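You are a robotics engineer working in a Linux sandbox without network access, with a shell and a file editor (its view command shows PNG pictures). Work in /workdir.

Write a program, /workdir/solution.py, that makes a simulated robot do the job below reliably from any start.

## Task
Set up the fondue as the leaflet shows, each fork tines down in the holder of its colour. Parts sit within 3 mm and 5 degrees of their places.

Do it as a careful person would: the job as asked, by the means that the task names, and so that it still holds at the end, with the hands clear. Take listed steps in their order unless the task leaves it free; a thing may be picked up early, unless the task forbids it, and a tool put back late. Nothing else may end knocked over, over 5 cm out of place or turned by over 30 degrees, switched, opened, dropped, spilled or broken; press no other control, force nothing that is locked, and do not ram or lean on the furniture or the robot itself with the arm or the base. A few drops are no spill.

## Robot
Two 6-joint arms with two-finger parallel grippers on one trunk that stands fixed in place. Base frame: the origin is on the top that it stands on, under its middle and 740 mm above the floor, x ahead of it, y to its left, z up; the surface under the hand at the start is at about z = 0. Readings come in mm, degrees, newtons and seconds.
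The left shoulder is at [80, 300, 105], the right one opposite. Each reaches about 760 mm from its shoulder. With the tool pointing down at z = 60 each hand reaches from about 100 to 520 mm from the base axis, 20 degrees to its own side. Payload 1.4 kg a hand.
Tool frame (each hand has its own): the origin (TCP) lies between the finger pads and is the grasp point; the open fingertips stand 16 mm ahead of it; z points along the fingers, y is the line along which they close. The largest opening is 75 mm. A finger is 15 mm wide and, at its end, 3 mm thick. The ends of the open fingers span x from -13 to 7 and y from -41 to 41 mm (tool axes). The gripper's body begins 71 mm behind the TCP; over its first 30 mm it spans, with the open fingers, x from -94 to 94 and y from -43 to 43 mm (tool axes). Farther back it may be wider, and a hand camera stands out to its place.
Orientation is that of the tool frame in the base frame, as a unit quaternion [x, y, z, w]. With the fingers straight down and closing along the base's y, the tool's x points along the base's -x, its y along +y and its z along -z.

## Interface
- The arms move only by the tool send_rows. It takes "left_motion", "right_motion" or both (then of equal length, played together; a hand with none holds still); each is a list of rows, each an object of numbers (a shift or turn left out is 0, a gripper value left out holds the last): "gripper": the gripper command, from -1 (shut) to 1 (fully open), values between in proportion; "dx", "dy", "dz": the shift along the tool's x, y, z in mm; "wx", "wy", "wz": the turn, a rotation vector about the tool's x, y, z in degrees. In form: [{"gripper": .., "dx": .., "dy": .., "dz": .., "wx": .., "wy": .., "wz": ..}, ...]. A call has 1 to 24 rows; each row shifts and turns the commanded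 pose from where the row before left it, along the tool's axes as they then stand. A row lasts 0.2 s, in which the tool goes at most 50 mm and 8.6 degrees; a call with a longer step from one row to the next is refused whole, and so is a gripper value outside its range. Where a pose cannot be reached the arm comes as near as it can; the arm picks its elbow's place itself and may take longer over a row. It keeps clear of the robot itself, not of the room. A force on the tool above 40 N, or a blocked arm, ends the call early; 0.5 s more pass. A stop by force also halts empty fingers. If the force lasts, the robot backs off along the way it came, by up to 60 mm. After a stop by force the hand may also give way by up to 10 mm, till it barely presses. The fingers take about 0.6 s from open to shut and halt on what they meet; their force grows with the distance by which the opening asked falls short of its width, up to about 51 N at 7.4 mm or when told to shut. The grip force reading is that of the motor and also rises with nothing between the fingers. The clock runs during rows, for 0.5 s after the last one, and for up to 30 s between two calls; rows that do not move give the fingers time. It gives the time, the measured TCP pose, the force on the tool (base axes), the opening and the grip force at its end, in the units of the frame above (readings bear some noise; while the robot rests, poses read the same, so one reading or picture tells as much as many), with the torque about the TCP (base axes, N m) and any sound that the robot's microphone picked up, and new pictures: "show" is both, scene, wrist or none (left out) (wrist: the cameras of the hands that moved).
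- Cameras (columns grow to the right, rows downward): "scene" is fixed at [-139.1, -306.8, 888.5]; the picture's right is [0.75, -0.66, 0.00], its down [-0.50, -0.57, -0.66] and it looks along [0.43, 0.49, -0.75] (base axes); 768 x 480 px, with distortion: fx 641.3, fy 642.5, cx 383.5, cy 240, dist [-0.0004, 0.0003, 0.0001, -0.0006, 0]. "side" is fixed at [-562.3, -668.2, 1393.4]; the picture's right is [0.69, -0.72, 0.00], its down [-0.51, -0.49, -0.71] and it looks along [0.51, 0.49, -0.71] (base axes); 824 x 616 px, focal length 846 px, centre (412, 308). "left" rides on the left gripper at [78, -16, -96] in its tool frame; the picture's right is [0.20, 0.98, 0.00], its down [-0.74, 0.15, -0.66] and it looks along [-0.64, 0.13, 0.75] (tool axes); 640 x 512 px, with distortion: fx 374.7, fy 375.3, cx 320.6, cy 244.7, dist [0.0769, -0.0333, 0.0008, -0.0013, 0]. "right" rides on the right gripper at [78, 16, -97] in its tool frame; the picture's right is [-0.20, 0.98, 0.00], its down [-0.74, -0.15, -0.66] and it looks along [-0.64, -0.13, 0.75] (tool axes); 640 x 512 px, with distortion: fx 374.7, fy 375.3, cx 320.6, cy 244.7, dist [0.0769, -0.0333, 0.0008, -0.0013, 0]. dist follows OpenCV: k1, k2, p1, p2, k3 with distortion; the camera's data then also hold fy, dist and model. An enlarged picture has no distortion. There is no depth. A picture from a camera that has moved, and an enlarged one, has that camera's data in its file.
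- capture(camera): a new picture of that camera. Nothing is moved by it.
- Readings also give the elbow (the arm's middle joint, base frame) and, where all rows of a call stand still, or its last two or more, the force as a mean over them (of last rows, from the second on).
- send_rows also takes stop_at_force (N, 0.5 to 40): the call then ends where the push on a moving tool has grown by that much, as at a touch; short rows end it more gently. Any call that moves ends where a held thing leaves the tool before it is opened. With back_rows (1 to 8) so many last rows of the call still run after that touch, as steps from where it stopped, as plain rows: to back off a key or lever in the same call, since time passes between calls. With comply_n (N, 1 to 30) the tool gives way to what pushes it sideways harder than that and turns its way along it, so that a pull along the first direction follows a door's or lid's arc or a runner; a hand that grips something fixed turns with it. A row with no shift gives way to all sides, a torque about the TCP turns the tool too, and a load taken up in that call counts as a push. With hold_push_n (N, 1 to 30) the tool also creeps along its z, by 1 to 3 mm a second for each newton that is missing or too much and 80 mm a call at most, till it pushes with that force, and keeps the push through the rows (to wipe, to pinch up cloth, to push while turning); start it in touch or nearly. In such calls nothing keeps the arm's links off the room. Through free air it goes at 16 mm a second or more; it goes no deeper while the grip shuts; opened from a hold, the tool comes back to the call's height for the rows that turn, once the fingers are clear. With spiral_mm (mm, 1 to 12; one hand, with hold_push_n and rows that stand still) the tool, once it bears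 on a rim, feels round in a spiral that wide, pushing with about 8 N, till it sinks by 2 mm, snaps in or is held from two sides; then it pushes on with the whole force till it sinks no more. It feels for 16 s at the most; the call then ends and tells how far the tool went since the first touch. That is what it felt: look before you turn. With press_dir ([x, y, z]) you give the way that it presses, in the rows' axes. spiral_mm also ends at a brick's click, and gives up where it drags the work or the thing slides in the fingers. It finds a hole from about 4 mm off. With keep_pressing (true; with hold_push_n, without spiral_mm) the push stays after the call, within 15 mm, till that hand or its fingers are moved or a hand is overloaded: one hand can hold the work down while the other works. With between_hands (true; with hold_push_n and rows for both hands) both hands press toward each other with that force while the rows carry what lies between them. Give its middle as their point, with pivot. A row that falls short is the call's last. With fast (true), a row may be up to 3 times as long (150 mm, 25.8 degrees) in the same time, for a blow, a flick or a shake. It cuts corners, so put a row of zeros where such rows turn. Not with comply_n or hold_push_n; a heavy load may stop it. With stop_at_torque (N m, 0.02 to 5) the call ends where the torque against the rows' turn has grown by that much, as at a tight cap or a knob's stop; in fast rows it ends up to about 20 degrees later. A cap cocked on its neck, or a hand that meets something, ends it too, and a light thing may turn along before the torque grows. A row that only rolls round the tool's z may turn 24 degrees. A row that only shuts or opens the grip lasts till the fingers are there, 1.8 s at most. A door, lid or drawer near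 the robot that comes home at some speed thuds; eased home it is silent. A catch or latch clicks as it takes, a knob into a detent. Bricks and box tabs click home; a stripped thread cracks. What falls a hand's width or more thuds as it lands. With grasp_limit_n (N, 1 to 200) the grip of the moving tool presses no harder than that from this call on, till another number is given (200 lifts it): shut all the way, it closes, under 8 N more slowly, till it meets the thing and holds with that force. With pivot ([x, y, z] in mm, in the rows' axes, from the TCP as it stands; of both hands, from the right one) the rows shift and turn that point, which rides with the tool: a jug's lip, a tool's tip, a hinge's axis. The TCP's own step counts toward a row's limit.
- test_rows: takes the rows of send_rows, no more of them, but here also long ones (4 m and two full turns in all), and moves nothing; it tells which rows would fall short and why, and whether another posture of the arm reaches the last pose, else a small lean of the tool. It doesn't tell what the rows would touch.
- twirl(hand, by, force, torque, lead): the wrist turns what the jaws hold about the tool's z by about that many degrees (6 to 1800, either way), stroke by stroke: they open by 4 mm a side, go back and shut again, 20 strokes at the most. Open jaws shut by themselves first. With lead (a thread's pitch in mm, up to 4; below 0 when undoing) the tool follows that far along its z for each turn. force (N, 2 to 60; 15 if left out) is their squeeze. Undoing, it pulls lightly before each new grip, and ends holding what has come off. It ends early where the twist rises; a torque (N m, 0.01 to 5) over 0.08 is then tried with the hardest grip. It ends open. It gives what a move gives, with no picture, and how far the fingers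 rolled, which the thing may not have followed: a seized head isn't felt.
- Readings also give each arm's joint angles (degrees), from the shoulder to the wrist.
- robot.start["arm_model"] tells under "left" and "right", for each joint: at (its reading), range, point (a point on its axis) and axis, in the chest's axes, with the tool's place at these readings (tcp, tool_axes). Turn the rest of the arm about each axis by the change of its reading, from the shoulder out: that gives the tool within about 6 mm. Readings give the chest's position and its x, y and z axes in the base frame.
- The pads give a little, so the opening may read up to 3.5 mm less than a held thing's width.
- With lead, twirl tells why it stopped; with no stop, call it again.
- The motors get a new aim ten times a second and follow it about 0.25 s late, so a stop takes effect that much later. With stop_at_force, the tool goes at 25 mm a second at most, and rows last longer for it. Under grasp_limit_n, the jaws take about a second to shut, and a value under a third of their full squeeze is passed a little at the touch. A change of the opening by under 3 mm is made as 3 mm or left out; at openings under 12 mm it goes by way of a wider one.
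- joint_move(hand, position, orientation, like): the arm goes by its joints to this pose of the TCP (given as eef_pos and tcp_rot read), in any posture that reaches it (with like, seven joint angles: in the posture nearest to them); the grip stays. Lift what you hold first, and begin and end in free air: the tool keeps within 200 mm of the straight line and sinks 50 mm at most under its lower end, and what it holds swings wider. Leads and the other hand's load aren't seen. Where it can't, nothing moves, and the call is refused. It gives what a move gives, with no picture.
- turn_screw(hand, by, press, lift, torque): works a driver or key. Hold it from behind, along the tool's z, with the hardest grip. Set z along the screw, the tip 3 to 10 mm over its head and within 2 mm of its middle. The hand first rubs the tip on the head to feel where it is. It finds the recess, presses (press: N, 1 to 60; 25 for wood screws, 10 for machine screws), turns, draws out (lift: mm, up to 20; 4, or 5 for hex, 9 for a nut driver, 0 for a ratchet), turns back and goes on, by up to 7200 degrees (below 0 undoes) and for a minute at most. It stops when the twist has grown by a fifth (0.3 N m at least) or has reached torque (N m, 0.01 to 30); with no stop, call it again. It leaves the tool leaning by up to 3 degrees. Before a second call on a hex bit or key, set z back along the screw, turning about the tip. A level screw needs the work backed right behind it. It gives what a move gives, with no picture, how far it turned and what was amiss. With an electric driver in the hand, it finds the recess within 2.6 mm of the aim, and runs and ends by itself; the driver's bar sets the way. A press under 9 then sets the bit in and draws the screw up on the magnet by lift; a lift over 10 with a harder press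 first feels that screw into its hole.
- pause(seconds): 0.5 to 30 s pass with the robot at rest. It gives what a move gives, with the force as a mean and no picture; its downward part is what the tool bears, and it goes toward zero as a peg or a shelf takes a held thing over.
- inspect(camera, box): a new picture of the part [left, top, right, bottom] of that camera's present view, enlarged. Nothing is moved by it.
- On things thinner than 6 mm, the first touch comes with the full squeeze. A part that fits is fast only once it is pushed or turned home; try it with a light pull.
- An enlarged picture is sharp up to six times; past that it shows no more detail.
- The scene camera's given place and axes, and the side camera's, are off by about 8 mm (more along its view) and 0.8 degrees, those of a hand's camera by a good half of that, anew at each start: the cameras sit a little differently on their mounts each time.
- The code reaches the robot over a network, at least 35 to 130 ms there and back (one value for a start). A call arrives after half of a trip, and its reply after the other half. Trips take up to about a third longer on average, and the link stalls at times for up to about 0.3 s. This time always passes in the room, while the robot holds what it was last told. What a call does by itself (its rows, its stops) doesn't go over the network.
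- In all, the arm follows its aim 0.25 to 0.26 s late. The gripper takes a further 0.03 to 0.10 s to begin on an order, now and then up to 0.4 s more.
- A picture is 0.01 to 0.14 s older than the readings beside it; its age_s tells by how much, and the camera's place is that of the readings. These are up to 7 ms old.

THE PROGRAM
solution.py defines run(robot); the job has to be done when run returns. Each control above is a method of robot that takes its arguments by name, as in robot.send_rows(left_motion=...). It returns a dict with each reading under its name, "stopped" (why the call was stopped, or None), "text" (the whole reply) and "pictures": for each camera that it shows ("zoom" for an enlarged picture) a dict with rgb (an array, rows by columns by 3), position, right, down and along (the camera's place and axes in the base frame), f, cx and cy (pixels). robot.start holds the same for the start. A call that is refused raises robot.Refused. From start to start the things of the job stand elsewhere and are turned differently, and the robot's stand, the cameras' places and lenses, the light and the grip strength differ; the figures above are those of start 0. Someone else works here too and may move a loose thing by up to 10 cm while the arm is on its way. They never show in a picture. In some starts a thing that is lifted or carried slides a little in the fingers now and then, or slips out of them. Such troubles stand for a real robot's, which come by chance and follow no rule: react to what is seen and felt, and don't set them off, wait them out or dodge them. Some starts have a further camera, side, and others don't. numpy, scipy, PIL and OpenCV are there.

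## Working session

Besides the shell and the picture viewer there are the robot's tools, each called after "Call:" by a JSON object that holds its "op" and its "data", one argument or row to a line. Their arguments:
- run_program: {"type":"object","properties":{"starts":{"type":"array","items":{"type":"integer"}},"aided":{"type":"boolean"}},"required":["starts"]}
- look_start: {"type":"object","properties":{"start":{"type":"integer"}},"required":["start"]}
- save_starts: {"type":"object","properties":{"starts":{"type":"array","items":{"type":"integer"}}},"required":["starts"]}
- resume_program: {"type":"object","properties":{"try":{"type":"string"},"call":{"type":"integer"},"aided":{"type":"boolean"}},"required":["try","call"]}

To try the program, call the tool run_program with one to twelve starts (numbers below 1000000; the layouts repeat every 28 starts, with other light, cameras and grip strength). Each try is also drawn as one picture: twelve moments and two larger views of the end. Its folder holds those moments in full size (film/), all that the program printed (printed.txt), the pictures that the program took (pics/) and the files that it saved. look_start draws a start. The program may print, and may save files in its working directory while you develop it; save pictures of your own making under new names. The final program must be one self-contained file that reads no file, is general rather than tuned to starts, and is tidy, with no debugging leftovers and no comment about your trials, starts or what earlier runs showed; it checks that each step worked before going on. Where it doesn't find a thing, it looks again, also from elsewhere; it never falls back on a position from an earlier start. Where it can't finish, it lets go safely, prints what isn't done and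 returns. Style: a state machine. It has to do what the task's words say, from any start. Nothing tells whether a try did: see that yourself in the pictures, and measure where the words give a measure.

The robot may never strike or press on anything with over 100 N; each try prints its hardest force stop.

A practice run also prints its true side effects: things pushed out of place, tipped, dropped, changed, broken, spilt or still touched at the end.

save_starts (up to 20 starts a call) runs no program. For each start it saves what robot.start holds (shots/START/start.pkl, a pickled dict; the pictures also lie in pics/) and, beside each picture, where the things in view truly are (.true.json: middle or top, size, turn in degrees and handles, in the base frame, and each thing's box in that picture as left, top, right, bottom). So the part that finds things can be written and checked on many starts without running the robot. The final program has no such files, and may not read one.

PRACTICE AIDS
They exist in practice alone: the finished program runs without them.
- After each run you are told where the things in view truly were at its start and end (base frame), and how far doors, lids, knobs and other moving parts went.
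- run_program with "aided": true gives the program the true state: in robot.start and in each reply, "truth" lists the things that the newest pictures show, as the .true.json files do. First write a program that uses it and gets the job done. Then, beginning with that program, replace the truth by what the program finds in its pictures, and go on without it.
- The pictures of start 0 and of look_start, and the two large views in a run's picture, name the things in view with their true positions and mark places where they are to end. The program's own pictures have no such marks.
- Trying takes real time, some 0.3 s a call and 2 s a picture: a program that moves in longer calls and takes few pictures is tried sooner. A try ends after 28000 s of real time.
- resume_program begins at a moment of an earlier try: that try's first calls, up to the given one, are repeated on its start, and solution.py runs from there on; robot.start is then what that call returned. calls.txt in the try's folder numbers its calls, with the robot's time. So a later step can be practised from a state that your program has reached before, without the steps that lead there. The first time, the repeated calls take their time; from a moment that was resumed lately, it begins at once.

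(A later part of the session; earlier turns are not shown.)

```bash
cd /workdir/dev/src; cat j_plan.py
```

```text
# ---------------------------------------------------------------- choosing arms, grips, and places to pass things on

HOVER = 22          # how far clear of a thing the fingers stop for a first look, and a part over its seat
DETOUR = 12         # what a hand-over costs against other ways
FERRY = 36          # what it costs to set a thing down on the way


def withdrawn(grip, distance):
    """The tool's pose in the thing's frame, so far back from a grip."""
    return at(*grip.out * distance) @ grip.pose


def ends(grips):
    """The tool's poses in the thing's frame at these grips, and where the way to them begins."""
    return np.array([[withdrawn(grip, share * (grip.depth + HOVER)) for grip in grips] for share in (0, 1)])


class Planner(Watch):
    def seat(self, thing):
        """A thing's pose on its support."""
        return pose(self.slate.world[:3, :3], carry(thing.support.world, thing.offset))

    def target(self, thing):
        """Where to put a thing: as near to its place on the slate as to that on its support."""
        return (self.seat(thing) + self.slate.world @ at(*thing.place)) / 2

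    @staticmethod
    def strain(arm, poses):
        """How near an arm comes to its limits in going through the poses along the first axis."""
        leeway = arm.leeway(arm.angles(poses)).min(0)
        return np.where(leeway > (0.5 if arm.held else 3.5), 40 / leeway.clip(1), np.inf)

    def awkwardness(self, arm, poses, gap, obstacles):
        """The strain of these poses and how little room they leave; plans keep a margin that the grip, once taken, may use up."""
        costs = self.strain(arm, poses).ravel()
        for stage in poses.reshape(len(poses), -1, 4, 4):
            left = np.flatnonzero(np.isfinite(costs))
            for batch in np.array_split(left, len(left) // 300 + 1) if len(left) else ():
                room, from_clutter = self.clearance(arm, arm.angles(stage[batch]), gap, obstacles, floor=-1.5)
                least = room.min(1).clip(-5)
                costs[batch] += np.where(least > (-2 if arm.held else 0.3), 5 * np.exp(-least / 1.5), np.inf)
                costs[batch] += 0.25 * np.exp(-room.clip(0) / 6).sum(1) + 0.02 * (20 - from_clutter).clip(0, 60).sum(1)
        return costs.reshape(poses.shape[1:-2])

    def fixed(self, without):
        return [*self.standing([without]), self.mast]

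    def pick_costs(self, arm, thing, T, grips):
        obstacles = [*self.fixed(thing), Frame(T, shape=thing.shape)]
        return self.awkwardness(arm, T @ ends(grips), max(grip.opening for grip in grips), obstacles) + [grip.cost for grip in grips]

    def put_costs(self, arm, thing, goals, grips, depth):
        """The cost of bringing a thing down to each goal (rows) with each grip (columns), and of leaving it there."""
        held, left = goals[:, None] @ ends(grips)[:, None]
        gap = min(grips[0].width + 12, FULL_GAP)
        return self.awkwardness(arm, np.array([held, left, up(depth + HOVER) @ held]), gap, self.fixed(thing))

    def seat_costs(self, arm, thing, grips):
        return self.put_costs(arm, thing, self.seat(thing) @ rz(np.arange(0, 360, thing.period)), grips, thing.depth)

    def best_taking(self, arm, thing):
        """The cost and the grip with which an arm would best take a fork from the other, to seat it."""
        grips = [grip for grip in thing.grips if grip.kind == "take"][::len(TURNS)]
        if not grips:
            return np.inf, None
        costs = self.seat_costs(arm, thing, grips).min(0) + [grip.cost for grip in grips]
        return DETOUR + costs.min(), grips[costs.argmin()]

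    def finish_costs(self, arm, thing):
        """For each of a thing's grips, the cost of seating it once this arm holds it so."""
        passed_on = np.where([grip.kind == "offer" for grip in thing.grips], self.best_taking(self.other(arm), thing)[0], np.inf)
        return np.minimum(self.seat_costs(arm, thing, thing.grips).min(0), passed_on)

    def best_pick(self, thing, due, whim):
        """The arm and the grip (give or take a whim) to pick a thing up with: to seat it if it is due, else to set it down."""
        picks = np.array([self.pick_costs(arm, thing, thing.world, thing.grips) for arm in self.arms])
        if not np.isfinite(picks).any():
            thing.missing = thing.parent is None
            raise Setback(f"no hand can get at the {thing.name}")
        finishes = np.array([self.finish_costs(arm, thing) if due and np.isfinite(costs).any() else costs + np.inf
                             for arm, costs in zip(self.arms, picks)])
        for attempt in range(5):
            costs = picks + finishes.clip(None, FERRY * (1 + (attempt + thing.ferried) ** 3)) + self.random.uniform(0, whim + 4 * attempt, picks.shape)
            i, k = np.unravel_index(costs.argmin(), costs.shape)
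            if finishes[i, k] < np.inf or self.best_spot(self.arms[i], thing, thing.grips[k]) is not None:
                return self.arms[i], thing.grips[k]
            if attempt == 1:
                self.look_for_room()
        raise Setback(f"no free spot for the {thing.name}")

    @staticmethod
    def present_grip(arm):
        return arm.grip._replace(pose=inv(arm.held.T))

    def best_seating(self, arm, whim):
        """The turn (give or take a whim) with which an arm best seats what it holds, or None if it can't."""
        costs = self.seat_costs(arm, arm.held, [self.present_grip(arm)])[:, 0]
        costs += self.random.uniform(0, whim, len(costs))
        return rz(costs.argmin() * arm.held.period) if np.isfinite(costs).any() else None

    def free_spots(self, thing):
        """Poses in which a thing would lie on bare table, and how much room each leaves round it."""
        bare = self.bare | (self.nearest(TABLE + (0, 0, 5), [Frame(thing.origin, shape=thing.shape)]) < 1)
        bare &= self.nearest(TABLE + (0, 0, 5), self.fixed(thing)) > 10
        poses = (pose(p=TABLE[bare])[:, None] @ rz(TURNS) @ thing.on_table).reshape(-1, 4, 4)
        outlines = carry(poses, thing.shape.surface[::5]) * (1, 1, 0)
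        return poses, KDTree(TABLE[~bare]).query(outlines)[0].min(1)

    def best_spot(self, arm, thing, grip, passing_on=True):
        """Where an arm should set down a thing that it holds so, for one of the arms to seat it from there; or None."""
        poses, room = self.free_spots(thing)
        costs = self.strain(arm, poses @ ends([grip])) + np.where(room > 22, 250 / room.clip(22, 70), np.inf)
        chosen = self.random.permutation(np.flatnonzero(np.isfinite(costs)))[:300]
        poses, costs, takers = poses[chosen], costs[chosen], []
        for taker in self.arms if passing_on else ():
            finishes = self.finish_costs(taker, thing)
            if np.isfinite(finishes).any():
                takers.append((taker, [each for each, cost in zip(thing.grips, finishes) if cost < np.inf], finishes[finishes < np.inf]))
        hopes = costs + np.min([(self.strain(taker, poses[:, None] @ ends(grips)[:, None]) + finishes).min(1)
                                for taker, grips, finishes in takers] or [0 * costs], 0)
        options = []
        for i in np.argsort(hopes)[:np.isfinite(hopes).sum()]:
            cost = costs[i] + self.put_costs(arm, thing, poses[i:i + 1], [grip], 0)[0, 0]
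            if np.isfinite(cost) and takers:
                cost += min((self.pick_costs(taker, thing, poses[i], grips) + finishes).min() for taker, grips, finishes in takers)
            options += [(cost, i)] * bool(np.isfinite(cost))
            if len(options) == 10:
                break
        return poses[min(options)[1]] if options else None

    def best_meeting(self, giver, grip):
        """Joint angles at which one arm offers its fork, and the turn about it with which the other takes this grip."""
        taker, fork, count = self.other(giver), giver.held, 4000
        places = self.random.uniform((200, -120, 140), (460, 160, 340), (count, 3))
        forks = pose(Rotation.from_quat(self.random.normal(size=(count, 4))).as_matrix(), places) @ up(-grip.pose[2, 3])
        gives = forks @ ends([self.present_grip(giver)])
        costs = self.strain(giver, gives) + 0.01 * places[:, 2]
        forks, gives, costs = forks[costs < np.inf], gives[:, costs < np.inf], costs[costs < np.inf]
        takes = forks[:, None] @ rz(TURNS) @ ends([grip])[:, None]
        hopes, options = costs[:, None] + self.strain(taker, takes), []
        for i in np.argsort(hopes.min(1))[:np.isfinite(hopes.min(1)).sum()]:
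            q = giver.angles(gives[0, i])
            if min(room.min() for room in self.clearance(giver, q[None], giver.gap, self.fixed(fork), fork)) > 30:
                totals = costs[i] + self.awkwardness(taker, takes[:, i], grip.opening, [*self.fixed(fork), *giver.parts(q)])
                k = totals.argmin()
                if totals[k] < np.inf:
                    leaving = self.awkwardness(giver, gives[:, i:i + 1], giver.grip.opening, taker.parts(taker.angles(takes[0, i, k]), 12))
                    options += [(totals[k] + leaving[0], i, k)] * bool(leaving[0] < np.inf)
            if len(options) == 25:
                break
        if not options:
            raise Setback(f"the hands can't meet with the {fork.name}")
        _, i, k = min(options)
        return giver.angles(gives[0, i]), grip._replace(pose=rz(TURNS[k]) @ grip.pose)
```

```bash
cd /workdir/dev/src; cat h_room.py; cat k_job.py
```

```text
# ---------------------------------------------------------------- the room: clearance, routes and places to look from

class Setback(Exception):
    """A step did not work out."""


def framed(cameras, spots, distance):
    """Which spots lie within distance and well inside the pictures of these hand cameras, clear of shut fingers."""
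    local = carry(inv(cameras), spots)
    across, down = (local[..., i] / local[..., 2].clip(1) for i in (0, 1))
    return (np.abs(across) < 0.72) & (down > -0.54) & (down < np.minimum(1.2 * np.abs(across) - 0.22, 0.25)) & (norm(local) < distance)


def shortest_way(lengths, risks, toll, patience):
    """A way from stop 0 to stop 1 with a small sum of lengths and tolls. The more tolls were asked, the more risks are shunned."""
    costs = np.full(lengths.shape, np.nan)
    while True:
        asked = np.isfinite(costs).sum() / 4 + np.isinf(costs).sum() / 2
        hopes = np.where(np.isnan(costs), lengths * (1 + asked * risks) if asked < patience else np.inf, costs)
        totals, before = dijkstra(hopes, indices=1, return_predecessors=True)
        if totals[0] == np.inf:
            return None
        way = [0]
        while way[-1] != 1:
            way.append(before[way[-1]])
        untried = [leg for leg in chain(way) if np.isnan(costs[leg])]
        if not untried:
            return way
        i, j = max(untried, key=lambda leg: hopes[leg])
        costs[i, j] = costs[j, i] = lengths[i, j] + toll(i, j)


class Room:
    LOW_CLUTTER, HIGH_CLUTTER = 170, 290      # how high things that are not part of the set may stand, near and far
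    FLAT_CLUTTER = 13                         # how high the forks' rest is, which may lie wherever the table isn't bare
    SWEEP = np.array([9, 9, 8, 5, 4, 3])      # mm that the hand moves for each degree of each joint, at most
    SCATTER = np.array([12, 10, 15, 15, 15, 25])

    def __init__(self, robot):
        self.belief, self.arms = Belief(), []
        self.arms += [Arm(robot, self.belief, name, self.arms) for name in ("left", "right")]
        self.slate, self.stack, self.forks = fondue_set()
        self.things = [self.belief.add(thing, np.ones(6)) for thing in (self.slate, *self.stack, *self.forks)]
        self.mast = Frame(shape=MAST)
        self.bare_votes, self.under = np.zeros(len(TABLE)), np.zeros(len(TABLE), bool)
        self.openness = np.full(TABLE_SIZE, -60.0)
        self.finger_skin = fingers(0).skin(3, 0.2)
        self.link_skins = [shape.skin(40) for shape in LINKS]
        self.random = np.random.default_rng(0)

    @property
    def bare(self):
        return self.bare_votes > 0

    def other(self, arm):
        return self.arms[arm is self.arms[0]]

    def standing(self, without=()):
        return [thing for thing in self.things if thing.known and thing not in without]

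    def obstacles(self, arm):
        return [*self.standing([arm.held]), self.mast, *self.other(arm).parts()]

    def claim(self, things):
        """Maps the ground that is bare or under these things; something unknown may stand on the rest, if that is wide."""
        for thing in things:
            self.under |= KDTree(carry(thing.world, thing.shape.surface)[:, :2]).query(TABLE[:, :2])[0] < 14
        unknown = np.pad(~(self.bare | self.under).reshape(TABLE_SIZE), 3, constant_values=True)
        unknown = ndimage.binary_opening(unknown, np.ones((3, 3)))[3:-3, 3:-3]
        if not unknown.all():
            signed = ndimage.distance_transform_edt(~unknown) - ndimage.distance_transform_edt(unknown)
            self.openness = TABLE_STEP * (signed - np.sign(signed) / 2)

    @staticmethod
    def mapped(values, points, outside):
        """Reads a map of the table under these points."""
        cells = np.moveaxis((points - TABLE[0])[..., :2] / TABLE_STEP, -1, 0)
        return ndimage.map_coordinates(values.reshape(TABLE_SIZE), cells, float, order=1, cval=outside)

    def room_from_clutter(self, arm, points):
        """Distance of each point from where something unknown may stand."""
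        reach = norm(points[..., :2] - arm.foot.world[:2, 3])
        height = np.clip(self.LOW_CLUTTER + 1.4 * (reach - 330), self.LOW_CLUTTER, self.HIGH_CLUTTER)
        return np.maximum(points[..., 2] - height, self.mapped(self.openness, points, -60))

    @staticmethod
    def nearest(points, obstacles):
        """Distance of each point from the nearest of the obstacles."""
        room, flat = np.full(points.shape[:-1], 45.0), points.reshape(-1, 3)
        low, high = flat.min(0), flat.max(0)
        for obstacle in obstacles:
            T = obstacle.world
            middle = carry(T, obstacle.shape.middle)
            if norm(middle - middle.clip(low, high)) < obstacle.shape.radius + 45:
                room = np.minimum(room, obstacle.shape.distance(carry(inv(T), flat)).reshape(room.shape))
        return room

    @staticmethod
    def padding(points):
        """The extra room that points in a tool's frame need, as its turn is never quite right."""
        return 0.07 * (norm(points[..., [0, 2]]) - 25).clip(0, 160)

    def clearance(self, arm, q, gap, obstacles, load=None, floor=0):
        """The room round each point of an arm, its hand and its load at these joint angles: from what is known, and from clutter."""
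        poses = [arm.foot.world @ T for T in link_poses(q)]
        points = np.vstack([self.finger_skin + np.outer(np.sign(self.finger_skin[:, 1] + 1e-9), (0, gap / 2, 0)), arm.body_skin])
        pads = self.padding(points)
        if load:
            points, pads = np.vstack([points, carry(load.T, load.shape.surface)]), np.r_[pads, np.zeros(len(load.shape.surface))]
        points = carry(poses[6], points)
        own = np.minimum(*(LINKS[i].distance(carry(inv(poses[i]), points)) for i in (0, 1)))
        floor = np.maximum(floor, np.where(pads > 4, self.FLAT_CLUTTER * self.mapped(~self.bare, points, 1), floor))
        upper_arm, *links = (carry(poses[i], self.link_skins[i]) for i in (1, 2, 3, 4))
        room = np.minimum(np.minimum(points[..., 2] - floor, own), self.nearest(points, obstacles)) - pads
        ahead = (inv(poses[0]) @ poses[5])[:, 0, 3]     # the robot can't steer its wrist across the shoulder's axis
        room = np.c_[room, self.nearest(np.concatenate([upper_arm, *links], 1), obstacles) - 10, ahead - 40]
        for fork in obstacles:
            if fork in self.forks and fork.parent is self.slate:
                spine = carry(inv(poses[6]) @ fork.world, Fork.SPINE)
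                distances = [shape.distance(spine, 65) for shape in (fingers(0), fingers(round(gap)), *arm.body)]
                room = np.c_[room, (np.min(distances, 0) - self.padding(spine)).min(1) - Fork.BERTH]
        return room, self.room_from_clutter(arm, np.concatenate([points, *links], 1))

    def room_to_move(self, arm, q):
        return [room.min(1) for room in self.clearance(arm, q, arm.gap, self.obstacles(arm), arm.held, 15)]

    @staticmethod
    def raised(arm, q, level):
        """Joint angles that bring the tool up to a level, unturned if the arm can do that."""
        T = link_poses(q)[6]
        rise = max(level - T[2, 3], 0)
        straight = joint_angles(up(rise) @ T)
        return straight if arm.leeway(straight) > 2 else q - (0, rise / norm(T[:2, 3]) / RAD, 0, 0, 0, 0)

    def likely_stops(self, arm, ends, count):
        """Joint angles at random near the straight way between two ends: with the tool shifted, or with each joint off it."""
        shares, spreads = self.random.uniform(-0.3, 1.3, (count, 1)).clip(0, 1), self.random.uniform(0.1, 2, (count, 1))
        q = ends[0] + shares * (ends[1] - ends[0])
        T = link_poses(q)[6]
        shifts = spreads * self.random.normal((-20, 0, 25), (50, 50, 20), (count, 3))
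        shifted = joint_angles(pose(p=T[:, :3, 3] + shifts) @ rz(self.random.normal(0, 12, count)) @ pose(T[:, :3, :3]))
        q = np.vstack([shifted, (q + spreads * self.random.normal((0, -15, 0, 0, 0, 0), self.SCATTER, (count, 6)))[::2]])
        return q[arm.leeway(q) > 2]

    def burden(self, arm, T):
        """How much longer a way counts at these poses of the tool against the foot: a load is best carried low and upright."""
        lean = angle_between((T @ arm.held.T)[..., :3, 2], UP) if arm.held in self.stack else 0
        return 1 + bool(arm.held) * ((T[..., 2, 3] + arm.foot.T[2, 3]) / 170) ** 2 + lean / 15

    def route(self, arm, goal):
        """Joint angles to pass through on the shortest clear way to the goal, found in a map of likely stops."""
        ends = np.array([arm.aimed(), goal])
        hands, spare = link_poses(ends)[6][:, :3, 3], np.array(self.room_to_move(arm, ends))

        def tolls(q):
            """What it costs to pass at these angles: near its ends a way may be about as tight as they are."""
            away = norm(link_poses(q)[6][:, None, :3, 3] - hands)
            wanted = np.minimum((spare[:, None] - 1.5 + 0.12 * away).min(2), 22)
            lack, exposure = (wanted - self.room_to_move(arm, q)).clip(0)
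            return np.where(lack > 0.4 * wanted[0].clip(0), np.inf, 6 * lack + exposure + 0.1 * exposure ** 2)

        def toll(a, b):
            path, total = np.linspace(a, b, int(np.abs(b - a) @ self.SWEEP / 16) + 4)[1:-1], 0
            for part in (path[1::2], path[::2]):
                total += tolls(part).sum() if total < np.inf else 0
            return total

        if arm.leeway(goal) < 0:
            raise Setback(f"the {arm.name} arm can't reach that far")
        if toll(*ends) < 3:
            return [goal]
        highs = np.array([[self.raised(arm, q, max(hand[2] + rise, hands[:, 2].max() + rise - 60)) for q, hand in zip(ends, hands)]
                          for rise in (20, 45, 80, 130, 200)])
        stops = np.vstack([ends, *highs, highs.mean(1)])
        for count in (160, 400):
            stops = np.vstack([stops, self.likely_stops(arm, ends, count)])
            stops = stops[np.r_[True, True, tolls(stops[2:]) < 3]]
            halfway = link_poses((stops[:, None] + stops) / 2)[6]
            burdens = self.burden(arm, link_poses(stops)[6])
            lengths = norm((stops[:, None] - stops) * self.SWEEP) / 16 * (burdens[:, None] + burdens + 4 * self.burden(arm, halfway)) / 6
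            way = shortest_way(lengths + 4, 0.1 * np.exp(-halfway[..., 2, 3] / 70), lambda i, j: toll(stops[i], stops[j]), count)
            if way:
                return list(stops[way[1:]])
        raise Setback(f"no clear way for the {arm.name} arm")

    def go(self, arm, goal):
        arm.swing(self.route(arm, goal), 0.5 if arm.held else 0.9)

    def park(self, arm):
        goal = np.array([10 * arm.side, -25, 85, 75, 0, 0])
        if np.abs(arm.aimed() - goal).max() > 5:
            self.go(arm, goal)

    def outlooks(self, arm, aims, distances, slant):
        """Joint angles and poses at random from which a hand's camera looks at these aims, leaning by up to slant."""
        count, random = len(aims), self.random
        cameras = (pose(p=aims) @ rz(random.uniform(0, 360, count)) @ ry(180 - random.uniform(0, slant, count))
                   @ up(-random.uniform(*distances, count)) @ rz(random.uniform(0, 360, count)) @ rx(-random.uniform(8, 24, count)))
        q = arm.angles(cameras @ inv(arm.camera.T))
        reachable = arm.leeway(q) > 4
        return q[reachable], cameras[reachable]

    @staticmethod
    def effort(arm, q):
        """What counts against a look from these joint angles: the way there, and a camera that shows little."""
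        return 0.001 * np.abs(q - arm.tool.q) @ (1, 1, 1, 0.5, 0.5, 0.3) + 0.5 * arm.dazzled

    def roomy(self, arm, q):
        return np.minimum(*self.room_to_move(arm, q)) > 22

    def vantage(self, arm, spots, weights, liking):
        """Joint angles from which the hand's camera sees most of these spots on the table, and how much that is worth."""
        q, cameras = self.outlooks(arm, spots[self.random.choice(len(spots), 6000, p=weights / weights.sum())], (300, 475), 45)
        eyes = cameras[:, :3, 3]
        worths = framed(cameras, spots, 600) * unit(eyes[:, None] - spots)[..., 2].clip(0) * weights
        factor = liking(eyes) * (1 - self.effort(arm, q))
        order, best, screens = np.argsort(-worths.sum(1) * factor), (None, 0.0), self.obstacles(arm)
        for batch in np.array_split(order, len(order) // 50 + 1):
            if not len(batch) or worths[batch[0]].sum() * factor[batch[0]] <= 1.1 * best[1]:
                break
            for i in batch[self.roomy(arm, q[batch])]:
                worth = worths[i] @ in_sight(spots, eyes[i], screens) * factor[i]
                best = (q[i], worth) if worth > best[1] else best
        return best
# ---------------------------------------------------------------- taking hold of things and putting them down

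class Hands(Planner):
    TOUCH = 24                                          # N; more than the joints' friction shows
    CLOSING = np.array([1.5, 1.5, 1.5, 2, 2, 2])        # how far a thing moves as fingers shut or open on it
    TUMBLE = np.array([9, 9, 6, 6, 6, 6])               # how far it may end from below where it fell onto its seat
    SLIDING = np.array([1.2, 0.1, 1.2, 0.3, 2, 0.7])    # how far it may creep in them, in the tool's axes

    def doubt_grip(self, arm, sigmas):
        reach = lever(arm.held.T[:3, 3] - (0, 0, 10))
        self.belief.loosen(arm.held.slots, reach @ np.diag(sigmas ** 2.0) @ reach.T)

    @staticmethod
    def gripping(arm):
        return max(arm.grip.width - 7, 0.8) < arm.gap < arm.grip.width + 4

    def mislay(self, thing):
        """Notes that a thing may have fallen anywhere."""
        self.belief.hand_over(thing, None)
        thing.placed, thing.missing, thing.fallen = False, True, True

    def lose(self, arm):
        """Notes that what an arm held has fallen, perhaps onto its seat."""
        thing, arm.held = arm.held, None
        arm.bear(None)
        if thing.offset and norm(thing.world[:2, 3] - self.seat(thing)[:2, 3]) < 35:
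            self.belief.hand_over(thing, self.slate)
            thing.T = at(*thing.T[:2, 3], thing.place[2]) @ rz(bearing(thing.T[:3, 0]))
            self.belief.loosen(thing.slots, self.TUMBLE)
        else:
            self.mislay(thing)
            thing.T = at(*carry(thing.world, thing.shape.middle)[:2], 0) @ thing.on_table

    def check_held(self, arm, sliding=1.0, witness=None):
        """Looks how a thing sits in the hand."""
        thing = arm.held
        for sigmas in (sliding * self.SLIDING, 4 * self.CLOSING):
            if not self.gripping(arm):
                raise Setback(f"the {thing.name} has slipped from the hand")
            self.doubt_grip(arm, sigmas)
            seen = {witness and self.look(witness, thing)[thing], self.look(arm)[thing]}
            if False not in seen:
                return
        if True not in seen:
            raise Setback(f"the {thing.name} is not in the hand as it should be")

    def grasp(self, arm, thing, grip):
        """Brings the open fingers round a thing and shuts them; gives False if it turns out to lie elsewhere."""
        def aim(distance):
            return thing.world @ withdrawn(grip, distance)

        arm.rest(3, grip.opening)
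        planned, seen = aim(0), []
        self.go(arm, arm.angles(aim(grip.depth + HOVER)))
        for distance, within in ((grip.depth + 5, 1.5), (3, 1.2), (0, 0.9)):
            seen.append(self.look(arm)[thing])
            if distance and (False in seen or True not in seen):
                thing.missing = thing.parent is None
                raise Setback(f"the {thing.name} is not where it was")
            if apart(planned, aim(0), 30) > 15:
                return False
            arm.settle(aim(distance), np.array([0, 0, 12]), within, stop_at_force=self.TOUCH)
        arm.rest(4, 0)
        arm.grip = grip
        if not self.gripping(arm):
            arm.rest(3, grip.opening)
            self.belief.loosen(thing.slots, 3 * self.CLOSING)
            raise Setback(f"the fingers missed the {thing.name}")
        arm.held = thing
        self.belief.hand_over(thing, arm.tool)
        self.doubt_grip(arm, self.CLOSING)
        return True

    def withdraw(self, arm, thing, grip, gap):
        """Opens the fingers to a gap and draws them off a thing."""
        arm.rest(4, gap)
        arm.held = None
        arm.rebase()
        arm.draw_off(thing.world[:3, :3] @ grip.out * (grip.depth + HOVER))

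    def line_up(self, arm, goal, depth, sure):
        """Glides a held thing down to just over its seat, which keeps the joints' friction steady; gives the arm that watches."""
        thing, watchers = arm.held, [self.other(arm)] * (sure < np.inf)
        witness = self.study(thing, watchers, sure)
        for within in (1.3, 1.6, 1.9, 2.2, 2.6):
            for height in (15, 11, 7):
                arm.bring(up(depth + height) @ goal())
            self.check_held(arm, 0.25, witness)
            witness = self.study(thing, watchers, 1.6 * sure) or witness
            error = arm.bring(up(depth + 3) @ goal())
            if norm(error[:2]) < within + 2 * (not watchers) and norm(error[3:]) < within:
                break
            arm.slide(up(depth + HOVER) @ goal() @ inv(thing.T))
        else:
            raise Setback(f"the {thing.name} can't be lined up")
        return witness

    def lower(self, arm, goal, depth, resting):
        """Lowers a held thing into its seat in short steps, as long as it follows; near the end it takes its resting pose."""
        thing, height, step = arm.held, depth + 3, 5
        while height > 0:
            height, step = max(height - step, 0), 9 if 18 < height < depth - 10 else 5
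            error = arm.bring(up(height) @ goal() @ (resting if height < 20 else np.eye(4)), 0.4, stop_at_force=self.TOUCH)
            entered = height - error[2] < depth - 8
            if -error[2] > (13 if entered else 7) or norm(error[:2]) > 6:
                raise Setback(f"the {thing.name} does not go down")
        if error[2] > -3 or entered:
            arm.settle(goal() @ resting @ inv(thing.T), thing.T[:3, 3], 0.9, 3, stop_at_force=self.TOUCH)

    def release(self, arm, goal, parent):
        """Gives a thing's weight over to what it stands on and opens the fingers."""
        thing = arm.held
        grip, resting = self.present_grip(arm), up(np.clip(goal[2, 3] - thing.world[2, 3], -2, 0) - 1) @ arm.tool.world
        self.belief.hand_over(thing, parent)
        self.belief.loosen(thing.slots, self.CLOSING)
        arm.bear(None)
        arm.slide(resting, pace=4)
        self.withdraw(arm, thing, grip, min(grip.width + 12, FULL_GAP))

    def put(self, arm, goal, depth=0, parent=None):
        """Brings what an arm holds into the pose that goal() gives, and leaves it there; gives the arm that watched."""
        thing, planned = arm.held, goal()
        self.go(arm, arm.angles(up(depth + HOVER) @ planned @ inv(thing.T)))
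        self.check_held(arm)
        if parent and parent.missing or apart(planned, goal(), 30) > 15:
            raise Setback("the slate is not where it was")
        resting, sure, near = (thing.resting, thing.sure, thing.near) if parent else (np.eye(4), np.inf, np.inf)
        allowance = np.zeros(3)

        def aim():
            return at(*allowance) @ goal()

        for attempt in itertools.count():
            witness = self.line_up(arm, aim, depth, sure)
            self.lower(arm, aim, depth, resting)
            self.check_held(arm, 0.5, witness)
            miss = change(thing.world @ up(depth), goal() @ resting @ up(depth))
            if miss[2] < -max(3.5, depth / 6) or parent and norm(miss[:2]) > 4:
                raise Setback(f"the {thing.name} is not in its seat")
            if norm(miss[:2]) < near + 0.25 * attempt:
                self.release(arm, goal(), parent)
                return witness
            allowance[:2] += 0.5 * miss[:2]
            arm.slide(up(depth + HOVER) @ aim() @ inv(thing.T))

    def put_away(self, arm, passing_on):
        """Sets what an arm holds down on a free spot, or else where it came from; tells whether there was such a spot."""
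        thing = arm.held
        if thing in self.forks:
            thing.face(-UP)
        spot = self.best_spot(arm, thing, self.present_grip(arm), passing_on)
        self.park(self.other(arm))
        self.put(arm, lambda: thing.origin if spot is None else spot, thing.depth * (spot is None))
        if self.look(arm)[thing] and thing in self.stack and spot is not None:
            self.belief.level(thing, None, 0)
        return spot is not None

    def misfit(self, thing):
        """How far a thing is from sitting in its place, as a share of what is allowed."""
        off = norm(np.array([self.seat(thing)[:3, 3], carry(self.slate.world, thing.place)]) - thing.world[:3, 3]).max()
        lean = angle_between(thing.world[:3, 2], self.slate.world[:3, 2])
        spin = abs(wrap(bearing((inv(self.slate.world) @ thing.world)[:3, 0]), thing.period)) if thing.period > ROUND else 0
        return max(off / 3, lean / 5, spin / 5)

    def sight(self, thing, haste):
        """Makes sure of a thing's pose on the slate."""
        self.study(thing, self.arms, haste * thing.sure)
        if self.vagueness(thing) > 3:
            self.mislay(thing)
            raise Setback(f"the {thing.name} is not to be seen in its place")

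    def verify(self, thing, allowed):
        """Checks how a thing sits; the more setbacks it has had, the more is allowed."""
        if self.misfit(thing) > allowed - 0.25:
            self.study(thing, self.arms, thing.sure)
        thing.placed = self.misfit(thing) < allowed + 0.1 * min(self.setbacks[thing], 3)
        if not thing.placed:
            raise Setback(f"the {thing.name} does not sit right")


# ---------------------------------------------------------------- the job, as a state machine

class Job(Hands):
    """Each state is a method that gives the next one."""

    MOST_SETBACKS = 10                          # with any one thing
    SHOVE = np.array([1, 1, 0, 0, 0, 1])        # how far the pot may be pushed as it is covered

    def __init__(self, robot):
        super().__init__(robot)
        self.troubles = Setback, Stopped, robot.Refused, np.linalg.LinAlgError
        self.setbacks = collections.Counter()
        self.pot, *self.covers = self.stack[3:]
        self.due = self.thing = self.arm = self.spin = None
        self.awake = self.regrip = False

    def run(self):
        state = self.wake
        while state:
            try:
                state = state()
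            except self.troubles as trouble:
                print(f"Setback in {state.__name__}: {trouble}")
                self.setbacks[self.thing] += 1
                state = self.recover if self.setbacks[self.thing] < self.MOST_SETBACKS else self.give_up

    def wake(self):
        for arm in self.arms:
            arm.swing([arm.aimed() - (0, 30, 0, 0, 0, 0)], 0.8)
        for arm in self.arms:
            self.park(arm)
            for turn_aside in (-25, 25, 0):
                if self.sight_fingers(arm):
                    break
                self.go(arm, arm.aimed() + (0, 0, 0, 0, turn_aside, 0))
        self.awake = True
        return self.survey

    def survey(self):
        self.look_for(self.things)
        return self.choose

    def choose(self):
        self.due = due = next((thing for thing in (*self.stack, *self.forks) if not thing.placed), None)
        if due is None:
            return self.review
        in_the_way = [thing for thing in self.stack[self.stack.index(due):] if thing.parent is self.slate] if due in self.stack else []
        self.arm = arm = next((arm for arm in self.arms if arm.held), None)
        self.thing = thing = arm.held if arm else [due, *in_the_way][-1]
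        if not self.look_for([self.slate, thing]):
            raise Setback(f"the {thing.name if thing.missing else 'slate'} can't be found")
        if thing.offset is None:
            self.slate.missing = True
            raise Setback("the holders' colours are not clear")
        if arm is None:
            return self.check if thing.parent is self.slate and self.vagueness(thing) > 3 else self.pick
        self.spin = self.best_seating(arm, 2 * self.setbacks[thing]) if thing is due and not self.regrip else None
        if self.spin is not None:
            return self.place
        if arm.grip.kind == "offer" and self.best_taking(self.other(arm), thing)[0] < np.inf:
            return self.hand_over
        return self.set_down

    def pick(self):
        thing = self.thing
        thing.origin, thing.placed, self.regrip, seated = thing.world, False, False, thing.parent is self.slate
        arm, grip = self.best_pick(thing, thing is self.due, 3 * self.setbacks[thing])
        self.park(self.other(arm))
        if self.grasp(arm, thing, grip):
            arm.bear(thing)
            arm.draw_off(UP * (HOVER + 15 + thing.depth * seated))
            self.check_held(arm)
        return self.choose

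    def hand_over(self):
        giver, taker, fork = self.arm, self.other(self.arm), self.thing
        q, grip = self.best_meeting(giver, self.best_taking(taker, fork)[1])
        self.regrip = False
        self.park(taker)
        self.go(giver, q)
        self.check_held(giver)
        if self.grasp(taker, fork, grip):
            giver.bear(None)
            taker.bear(fork)
            self.withdraw(giver, fork, giver.grip, giver.grip.opening)
            self.check_held(taker, 1, giver)
            self.park(giver)
        return self.choose

    def set_down(self):
        self.thing.ferried += 1
        if not self.put_away(self.arm, True):
            raise Setback(f"no free spot for the {self.thing.name}")
        return self.choose

    def place(self):
        arm, thing = self.arm, self.thing
        self.park(self.other(arm))
        witness = self.put(arm, lambda: self.target(thing) @ self.spin, thing.depth, self.slate)
        if thing in self.covers:
            self.belief.loosen(self.pot.slots, self.SHOVE)
        if witness:
            self.look(witness, thing)
        self.look(arm)
        return self.check

    def check(self):
        self.sight(self.thing, 1.3)
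        if self.thing in self.covers:
            self.sight(self.pot, 1.6)
            self.verify(self.pot, self.pot.allowed + 0.15)
        self.verify(self.thing, self.thing.allowed)
        return self.choose

    def review(self):
        outer = [*self.stack[2:], *self.forks]
        for thing in outer:
            self.belief.loosen(thing.slots, self.CLOSING)
        for self.thing in reversed(outer):
            self.sight(self.thing, 2)
        for self.thing in outer:
            self.verify(self.thing, min(self.thing.allowed + 0.25, 1))
        return self.finish

    def recover(self):
        if not self.awake:
            return self.wake
        for arm in self.arms:
            arm.rest(2)
            if arm.held and arm.gap < max(arm.grip.width - 10, 0.8):
                self.lose(arm)
            if arm.held:
                self.belief.hand_over(arm.held, arm.tool)
                arm.bear(arm.held)
                self.regrip = arm.grip.kind != "take" and self.setbacks[arm.held] % 4 == 3
            if self.room_to_move(arm, arm.aimed()[None])[0][0] < 10:
                rise = arm.held.depth + HOVER if arm.held else 40
                arm.swing([self.raised(arm, arm.aimed(), arm.tool.T[2, 3] + rise * share) for share in (0.3, 0.6, 1)], 0.3)
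        return self.choose

    def finish(self):
        for arm in self.arms:
            self.park(arm)
        print("The fondue is set up.")

    def give_up(self):
        print("Not done:", ", ".join(thing.name for thing in (*self.stack, *self.forks) if not thing.placed))
        for arm in self.arms:
            with contextlib.suppress(*self.troubles):
                if arm.held:
                    self.put_away(arm, False)
            with contextlib.suppress(*self.troubles):
                if arm.held:
                    arm.slide(up(-carry(arm.held.world, arm.held.shape.surface)[:, 2].min()) @ arm.tool.world, stop_at_force=8)
            with contextlib.suppress(*self.troubles):
                if arm.held:
                    self.belief.hand_over(arm.held, None)
                    self.withdraw(arm, arm.held, arm.grip, arm.grip.opening)
                self.park(arm)


def run(robot):
    Job(robot).run()
```

```bash
cd /workdir/dev/src; cat g_things.py; cat i_watch.py
```

```text
# ---------------------------------------------------------------- the things, their seats and the ways to hold them

# A grip is the tool's pose in the thing's frame. The fingers come and go along out, and overlap the thing by depth.
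Grip = collections.namedtuple("Grip", "pose out depth width opening cost kind")
ROUND = 15          # the steps in which turns about a thing's own axis are tried
TURNS = np.arange(0, 360, ROUND)


def pinch(floor, tilt, contact=0):
    """The tool over a pinch along y: its fingertips reach down to floor and are centred so far above that."""
    return at(-contact * np.tan((21 - tilt) * RAD), 0, floor + 6 * abs(np.sin(tilt * RAD))) @ ry(180 - tilt) @ at(-1, 0, -16)


def upright_grips(shape, width, opening, floor, contact=0, offset=0, lean=0):
    """Grips from above, across the thing's middle or else on its wall, which lies offset from that and may lean."""
    return [Grip(rz(yaw) @ at(0, side * offset, floor) @ rx(-side * lean) @ pinch(0, tilt, contact), UP,
                 shape.high[2] - floor, width, opening, 0.06 * abs(tilt - 12) * (2 if offset else 1), "top")
            for tilt in range(-10, 51, 10) for side in ((1, -1) if offset else (1,)) for yaw in TURNS]


def fork_grips():
    """Grips across the foot of a lying fork's handle (whose y points up), and along the handle from its end."""
    across = [Grip(up(104) @ rz(spin) @ rx(-90) @ rz(flip) @ pinch(-4.5, tilt), np.array([0, 1, 0]), 11, 12, 28,
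                   0.04 * (abs(tilt) + abs(spin)), "offer" if flip * (tilt - 10) < 0 else "across")
              for flip in (90, -90) for tilt in (-15, 0, 15, 30) for spin in (-20, -10, 0, 10, 20)]
    along = [Grip(rz(yaw) @ pinch(122, tilt), UP, 35, 12, 34, 0.3 * (tilt - 12), "take") for tilt in (12, 16, 20, 26) for yaw in TURNS]
    return across + along


class Thing(Frame):
    """A part of the set. It looks the same again after a turn by period about its own axis."""

    at_rest = on_table = resting = np.eye(4)            # its poses where it is found, on the bare table and in its seat
    sure = 0.6                                          # mm; the doubt that is borne about it against its support
    near = 4.0                                          # mm; how near to its place it has to stand before the fingers open
    allowed = 0.8                                       # the share of the tolerances that it may use up when just seated
    FOUND = np.array([30, 30, 0.3, 0.2, 0.2, 20])       # the doubt about a pose that comes from a search
    FALLEN = np.array([30, 30, 12, 8, 8, 20])

    def __init__(self, name, shape, period, weight=0.0, grips=(), support=None, offset=None, depth=0.0):
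        """Its seat lies at offset on its support, and it sinks into that by depth."""
        super().__init__(shape=shape)
        self.name, self.period, self.weight, self.grips = name, period, weight, grips
        self.support, self.offset, self.depth = support, offset, depth
        self.known, self.missing, self.fallen, self.placed = False, True, False, False
        self.origin, self.ferried = None, 0         # where it was last picked up, and how often it was set down on the way
        self.table_turns = np.arange(0, period, 4) if period > ROUND else np.zeros(1)

    @property
    def place(self):
        """Where it belongs on the slate."""
        return self.support.place + self.offset if self.support else np.zeros(3)

    def correct(self, step):
        if self.period == ROUND:
            axis = self.T[:3, 2]
            step = np.r_[step[:3], step[3:] - axis * (axis @ step[3:])]
        super().correct(step)


class Fork(Thing):
    at_rest = up(17) @ rx(87) @ up(-120)
    on_table = up(6) @ rx(88) @ up(-120)
    resting = at(0, 2, 0) @ rx(-1.5)        # it leans least if its tines stand at the side to which it leans
    sure, allowed = 1.1, 0.94
    SPINE, BERTH = np.outer(np.arange(55, 160, 11), UP), 10     # the axis above a holder, and the mm that hands keep from it
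    FOUND = np.array([30, 30, 4, 1.5, 1.5, 20])

    def __init__(self, colour, slate):
        super().__init__(colour + " fork", fork_shape(colour), ROUND, 0.2, fork_grips(), slate, None, HOLDER_TOP - HOLDER_FLOOR)
        self.table_turns = np.arange(0, 360, 4)

    def correct(self, step):
        super().correct(step)
        if self.parent is None:
            self.face(UP)

    def face(self, direction):
        """Turns the frame about the fork's axis till its y is nearest to a direction in the parent's axes."""
        self.T = self.T @ rz(bearing(direction @ self.T[:3, :3]) - 90)


def fondue_set():
    """The slate, the stack in the leaflet's order, and the forks."""
    slate = Thing("slate", SLATE, 360)
    burner = Thing("burner", BURNER, ROUND, 1.5, upright_grips(BURNER, 56, 75, 9), slate, (SEAT, 0, SLATE_TOP), 6)
    ring = Thing("flame ring", FLAME_RING, 45, 0.5, upright_grips(FLAME_RING, 56, 75, 2.5), burner, (0, 0, 22.9), 8)
    stand = Thing("stand", STAND, 120, 2.8, upright_grips(STAND, 26, 46, 52, 10, 49), slate, (SEAT, 0, SLATE_TOP), 12)
    pot = Thing("pot", POT, 180, 4, upright_grips(POT, 5, 26, 36, 19, 49.9, 6.4), stand, (0, 0, 64), 7)
    guard = Thing("splash guard", GUARD, ROUND, 1.3, upright_grips(GUARD, 68, 75, 17), pot, (0, 0, 49), 7)
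    lid = Thing("lid", LID, ROUND, 0.7, upright_grips(LID, 22, 44, 14), guard, (0, 0, 18.7), 6)
    pot.near, pot.allowed, lid.near = 1.1, 0.6, 1.5         # these two have play in their seats
    return slate, [burner, ring, stand, pot, guard, lid], [Fork(colour, slate) for colour in COLOURS]
# ---------------------------------------------------------------- keeping the belief up to date with the hands' cameras

class Watch(Room):
    EXPECTED, SOUGHT = 0.62, 0.75               # the share of its edges that a thing has to show, where it is expected and elsewhere
    ABSENT = 0.5                                # the share below which it is not there
    NUDGE = np.array([2.5, 2.5, 1, 1, 1, 2])    # how far a thing may have been pushed and still be followed

    def __init__(self, robot):
        super().__init__(robot)
        self.holder_votes = np.zeros((len(HOLDERS), len(COLOURS)))

    def surroundings(self, thing):
        """Points on a thing, and where they would be with it in its seat if that is near."""
        foot, points = thing.world[:3, 3], carry(thing.world, thing.shape.surface)
        way = carry(thing.support.world, thing.offset) - foot if thing.offset else np.zeros(3)
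        return np.vstack([points, points + way]) if norm(way) < 100 else points

    def view(self, arm, blockers, focus=None):
        """A new picture from a hand's camera, enlarged round a thing if one is given."""
        arm.calm()
        blockers = [part for each in blockers for part in each.parts()]
        part = View(arm.lens, arm.camera, blockers).narrow(self.surroundings(focus)) if focus else None
        return View(arm.picture(part), arm.camera, blockers)

    def sight_fingers(self, arm):
        """Finds how the hand's camera sits against its fingers."""
        for gap in (FULL_GAP, 40, 10):
            arm.rest(3, gap)
            view = self.view(arm, [])
            tips = Frame(parent=arm.tool, shape=fingers(arm.gap))
            fit = Fit(view, tips, [], self.belief.doubt(tips, view), starts=60)
            if fit.share < self.SOUGHT:
                return False
            self.belief.learn(fit)
        return True

    def look(self, arm, focus=None):
        """Takes in a new picture from a hand's camera; tells of each thing that it should show whether it does."""
        view = self.view(arm, self.arms, focus)
        table = self.table_colour(view)
        things = sorted(self.standing(), key=lambda thing: -len(Trace(view, thing, self.standing()).points))
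        present = [thing for thing in things if not thing.missing]
        seen = {thing: self.follow(view, table, thing) for thing in things}
        if lost := [thing for thing in present if thing.missing]:
            arm.distrust(min(0.15 * len(lost) ** 2, 1))
            seen |= {thing: self.follow(view, table, thing) for thing in lost}
        if not focus:
            seen |= {thing: True for thing in self.things if thing.missing and self.find(view, table, thing)}
            arm.dazzled = view.dazzled
        if not (focus or view.dazzled):
            if seen.get(self.slate):
                self.read_holders(view, table)
                for thing in self.standing([self.slate]):
                    thing.missing |= thing.parent is None and self.inside_slate(thing)
            self.note_bare_table(view)
        return collections.defaultdict(lambda: None, seen)

    def follow(self, view, table, thing):
        """Fits a thing where it is expected, or notes that it is missing there; gives None if the view leaves that open."""
        others, prior = self.standing([thing]), self.belief.doubt(thing, view)
        fit = Fit(view, thing, others, prior)
        loose, vague = thing.parent is None, np.trace(prior[:3, :3]) > 8 ** 2
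        if fit.count >= 50 and fit.share < self.SOUGHT and not vague:
            nudged = Fit(view, thing, others, prior + np.diag(self.NUDGE ** 2))
            if nudged.share > max(self.SOUGHT, fit.share + 0.15):
                fit = nudged
                self.belief.loosen(thing.slots, self.NUDGE)
        if vague:
            seen = fit.count >= 35 and fit.share > self.SOUGHT and (isinstance(thing.parent, Tool) or looks_right(view, table, fit))
        else:
            seen = fit.count >= 20 and fit.share > self.EXPECTED
        if seen:
            self.belief.learn(fit)
            thing.missing = False
            return True
        absent = fit.share < self.ABSENT or vague and loose and not view.dazzled
        if absent and loose and not thing.missing and fit.count >= 30 and view.shows(thing, others) > 0.7:
            thing.missing = True
        return False if absent and fit.count >= 40 else None

    def inside_slate(self, thing):
        return not self.slate.missing and self.nearest(carry(thing.world, thing.shape.surface), [self.slate]).min() < -3

    def find(self, view, table, thing):
        """Searches a whole view for a thing."""
        others = [other for other in self.standing([thing]) if other.parent is not thing and not other.missing]
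        fits = []
        falls = [(up(level) @ thing.on_table, thing.FALLEN) for level in (0, SLATE_TOP + 3) if thing.fallen]
        for lying, doubt in [(thing.at_rest, thing.FOUND), *falls]:
            def fitted(T):
                probe = Frame(T, shape=thing.shape)
                return Fit(view, probe, others, self.belief.doubt(probe, view) + np.diag(np.square(doubt)), (4, 4, 6, 4, 4, 6))

            for T in likely_poses(view, table, thing, lying, others):
                fits.append(fitted(T))
                if fits[-1].share > 0.5 and ROUND < thing.period < 180:
                    fits += [fitted(T @ rz(spin)) for spin in range(ROUND, thing.period, ROUND)]
            fits = [fit for fit in fits if fit.proven > self.SOUGHT and (fit.count > 150 or view.shows(fit.placed, others) > 0.8)
                    and looks_right(view, table, fit) and not self.inside_slate(fit.placed)]
            if fits:
                fit = max(fits, key=lambda each: each.gain)
                thing.T, thing.known, thing.missing, fit.thing = fit.thing.T, True, False, thing
                self.belief.loosen(thing.slots, doubt, 0)
                self.belief.learn(fit)
                return True
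        return False

    def read_holders(self, view, table):
        for votes, (x, y) in zip(self.holder_votes, HOLDERS):
            values = view.colours(carry(self.slate.world, circle(8, HOLDER_TOP + 0.5) + (x, y, 0)), self.standing())
            votes += [has_colour(values, table, colour).sum() for colour in COLOURS]
        order = max(itertools.permutations(range(len(HOLDERS))), key=lambda each: self.holder_votes[each, range(len(COLOURS))].sum())
        if (self.holder_votes[order, range(len(COLOURS))] > 0.6 * self.holder_votes.sum(1)[list(order)] + 4).sum() >= len(COLOURS) - 1:
            for fork, holder in zip(self.forks, order):
                fork.offset = (*HOLDERS[holder], HOLDER_FLOOR)

    def table_colour(self, view, sure=False):
        """The table's colour in a view: where it is known to be bare, else beside the things, else (unless sure) anywhere."""
        beside = ndimage.binary_dilation(self.under.reshape(TABLE_SIZE), iterations=2).ravel() & ~self.under
        for spots in (self.bare, beside) if sure else (self.bare, beside, TABLE[:, 0] < 560):
            values = view.colours(TABLE[spots], self.standing())
            if len(values) >= 20:
                return np.median(values[values.sum(1) >= np.percentile(values.sum(1), 20)], 0)
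        return None if sure else np.median(view.levels[3], (0, 1))

    def note_bare_table(self, view):
        self.claim([thing for thing in self.standing() if thing.parent is None])
        table = self.table_colour(view, True)
        shown = np.all([view.sees(TABLE + step, self.standing()) for step in circle(16, 0, 4)], 0)
        shown &= unit(view.world[:3, 3] - TABLE)[:, 2] > 0.6
        if shown.any() and table is not None:
            values = view.sample(view.project(TABLE[shown, None] + np.column_stack(grid(*[np.arange(-10, 11, 2.5)] * 2, [0])))[0], 1)
            bare = ~shown
            bare[shown] = (np.ptp(values.mean(2), axis=1) < 0.08 * table.mean()) & has_colour(values, table, "table").all(1)
            bare = ndimage.binary_opening(bare.reshape(TABLE_SIZE), np.ones((3, 3))).ravel()
            self.bare_votes = np.clip(self.bare_votes + shown * np.where(bare, 1, -0.6), -3, 3)
            self.claim([])

    def look_from(self, arm, q, focus=None):
        self.go(arm, q)
        if not arm.held and arm.gap > 15:
            arm.rest(3, 10)
        return self.look(arm, focus)

    def explore(self, wanted, most):
        """Looks at the table from one place after another, as long as wanted(spots) gives weights for spots on it."""
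        spots = TABLE[(TABLE % (2 * TABLE_STEP) == 0).all(1)]
        fresh, eyes_tried = np.exp(-(norm((spots - (400, 180, 0)) / (290, 480, 1)) ** 4)), []

        def liking(eyes):
            return np.prod([1 - 0.7 * np.exp(-(norm(eyes - eye) / 120) ** 2) for eye in eyes_tried], 0)

        while len(eyes_tried) < most and (weights := fresh * wanted(spots)).any():
            (q, _), arm = max(((self.vantage(arm, spots, weights, liking), arm) for arm in self.arms), key=lambda each: each[0][1])
            if q is None:
                break
            self.park(self.other(arm))
            self.look_from(arm, q)
            eyes_tried.append(arm.camera.world[:3, 3])
            fresh[framed(arm.camera.world, spots, 600)] *= 0.2

    def look_for(self, things):
        """Looks for those of these things that are missing, first near where they were; tells whether all are found."""
        def wanted(spots):
            return sum(0.1 + 10 * np.exp(-(norm(spots - carry(thing.world, thing.shape.middle)) / 130) ** 2) if thing.known else 1
                       for thing in things if thing.missing)

        self.explore(wanted, 14)
        return not any(thing.missing for thing in things)

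    def look_for_room(self):
        """Looks at the unmapped ground that both arms reach."""
        def wanted(spots):
            return (KDTree(TABLE[self.bare | self.under]).query(spots)[0] > 0) * np.exp(-(norm(spots - (330, 0, 0)) / 250) ** 2)

        self.explore(wanted, 3)

    @staticmethod
    def spread(thing, doubt):
        """By how many mm a thing's foot or top may be off, mainly sideways, given the doubt about its pose."""
        ends = [np.diag([1, 1, 0.6]) @ lever(UP * height)[:3] for height in (0, thing.shape.high[2])]
        return np.sqrt(max(np.linalg.eigvalsh(end @ doubt @ end.T).max() for end in ends))

    def vagueness(self, thing):
        return self.spread(thing, self.belief.doubt(thing, thing.support))

    def vagueness_after(self, arm, camera, thing, blockers):
        """The vagueness that an enlarged picture from this pose of a hand's camera would leave."""
        view = View(arm.lens, Frame(camera), blockers + [Frame(camera @ inv(arm.camera.T), shape=fingers(10))])
        view.narrow(self.surroundings(thing))
        own, base = np.zeros((6, 6)), np.diag([0.3, 0.3, 0.3, 10, 10, 10])
        for each in {thing, thing.support, self.slate}:
            trace, shift = Trace(view, each, self.standing()), lever(each.world[:3, 3] - thing.world[:3, 3])
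            (own if each is thing else base)[:] += (len(trace.points) > 30) * shift.T @ trace.promise() @ shift
        firmness = np.linalg.inv(self.belief.doubt(thing, thing.support) + 1e-6 * np.eye(6))
        return self.spread(thing, np.linalg.inv(firmness + own - own @ np.linalg.solve(own + base, own)))

    def best_outlook(self, arm, thing, eyes_tried):
        """The cost and the joint angles of the most telling look at a thing against its support."""
        q, cameras = self.outlooks(arm, np.tile(self.surroundings(thing).mean(0), (5000, 1)), (200, 600), 78)
        eyes, blockers, options = cameras[:, :3, 3], self.other(arm).parts(), [(np.inf, None)]
        costs = self.effort(arm, q) + norm(eyes - thing.world[:3, 3]) / 2000 + sum(np.exp(-(norm(eyes - eye) / 100) ** 2) for eye in eyes_tried)
        for batch in np.array_split(np.arange(len(q)), len(q) // 40 + 1) if len(q) else ():
            options += [(max(self.vagueness_after(arm, cameras[i], thing, blockers), 0.6 * thing.sure) * (1 + costs[i]), q[i])
                        for i in batch[self.roomy(arm, q[batch])]]
            if len(options) > 60:
                break
        return min(options, key=lambda option: option[0])

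    def study(self, thing, arms, sure):
        """Looks at a thing from the most telling places till its pose is that sure; gives the arm that saw it last, if any."""
        witness, eyes_tried = None, []
        while arms and len(eyes_tried) < 3 and self.vagueness(thing) > sure:
            (_, q), arm = min(((self.best_outlook(arm, thing, eyes_tried), arm) for arm in arms), key=lambda each: each[0][0])
            if q is None:
                break
            seen = self.look_from(arm, q, thing)[thing]
            if seen is False:
                self.belief.loosen(thing.slots, self.NUDGE)
            witness = arm if seen else None
            eyes_tried.append(arm.camera.world[:3, 3])
        return witness
```

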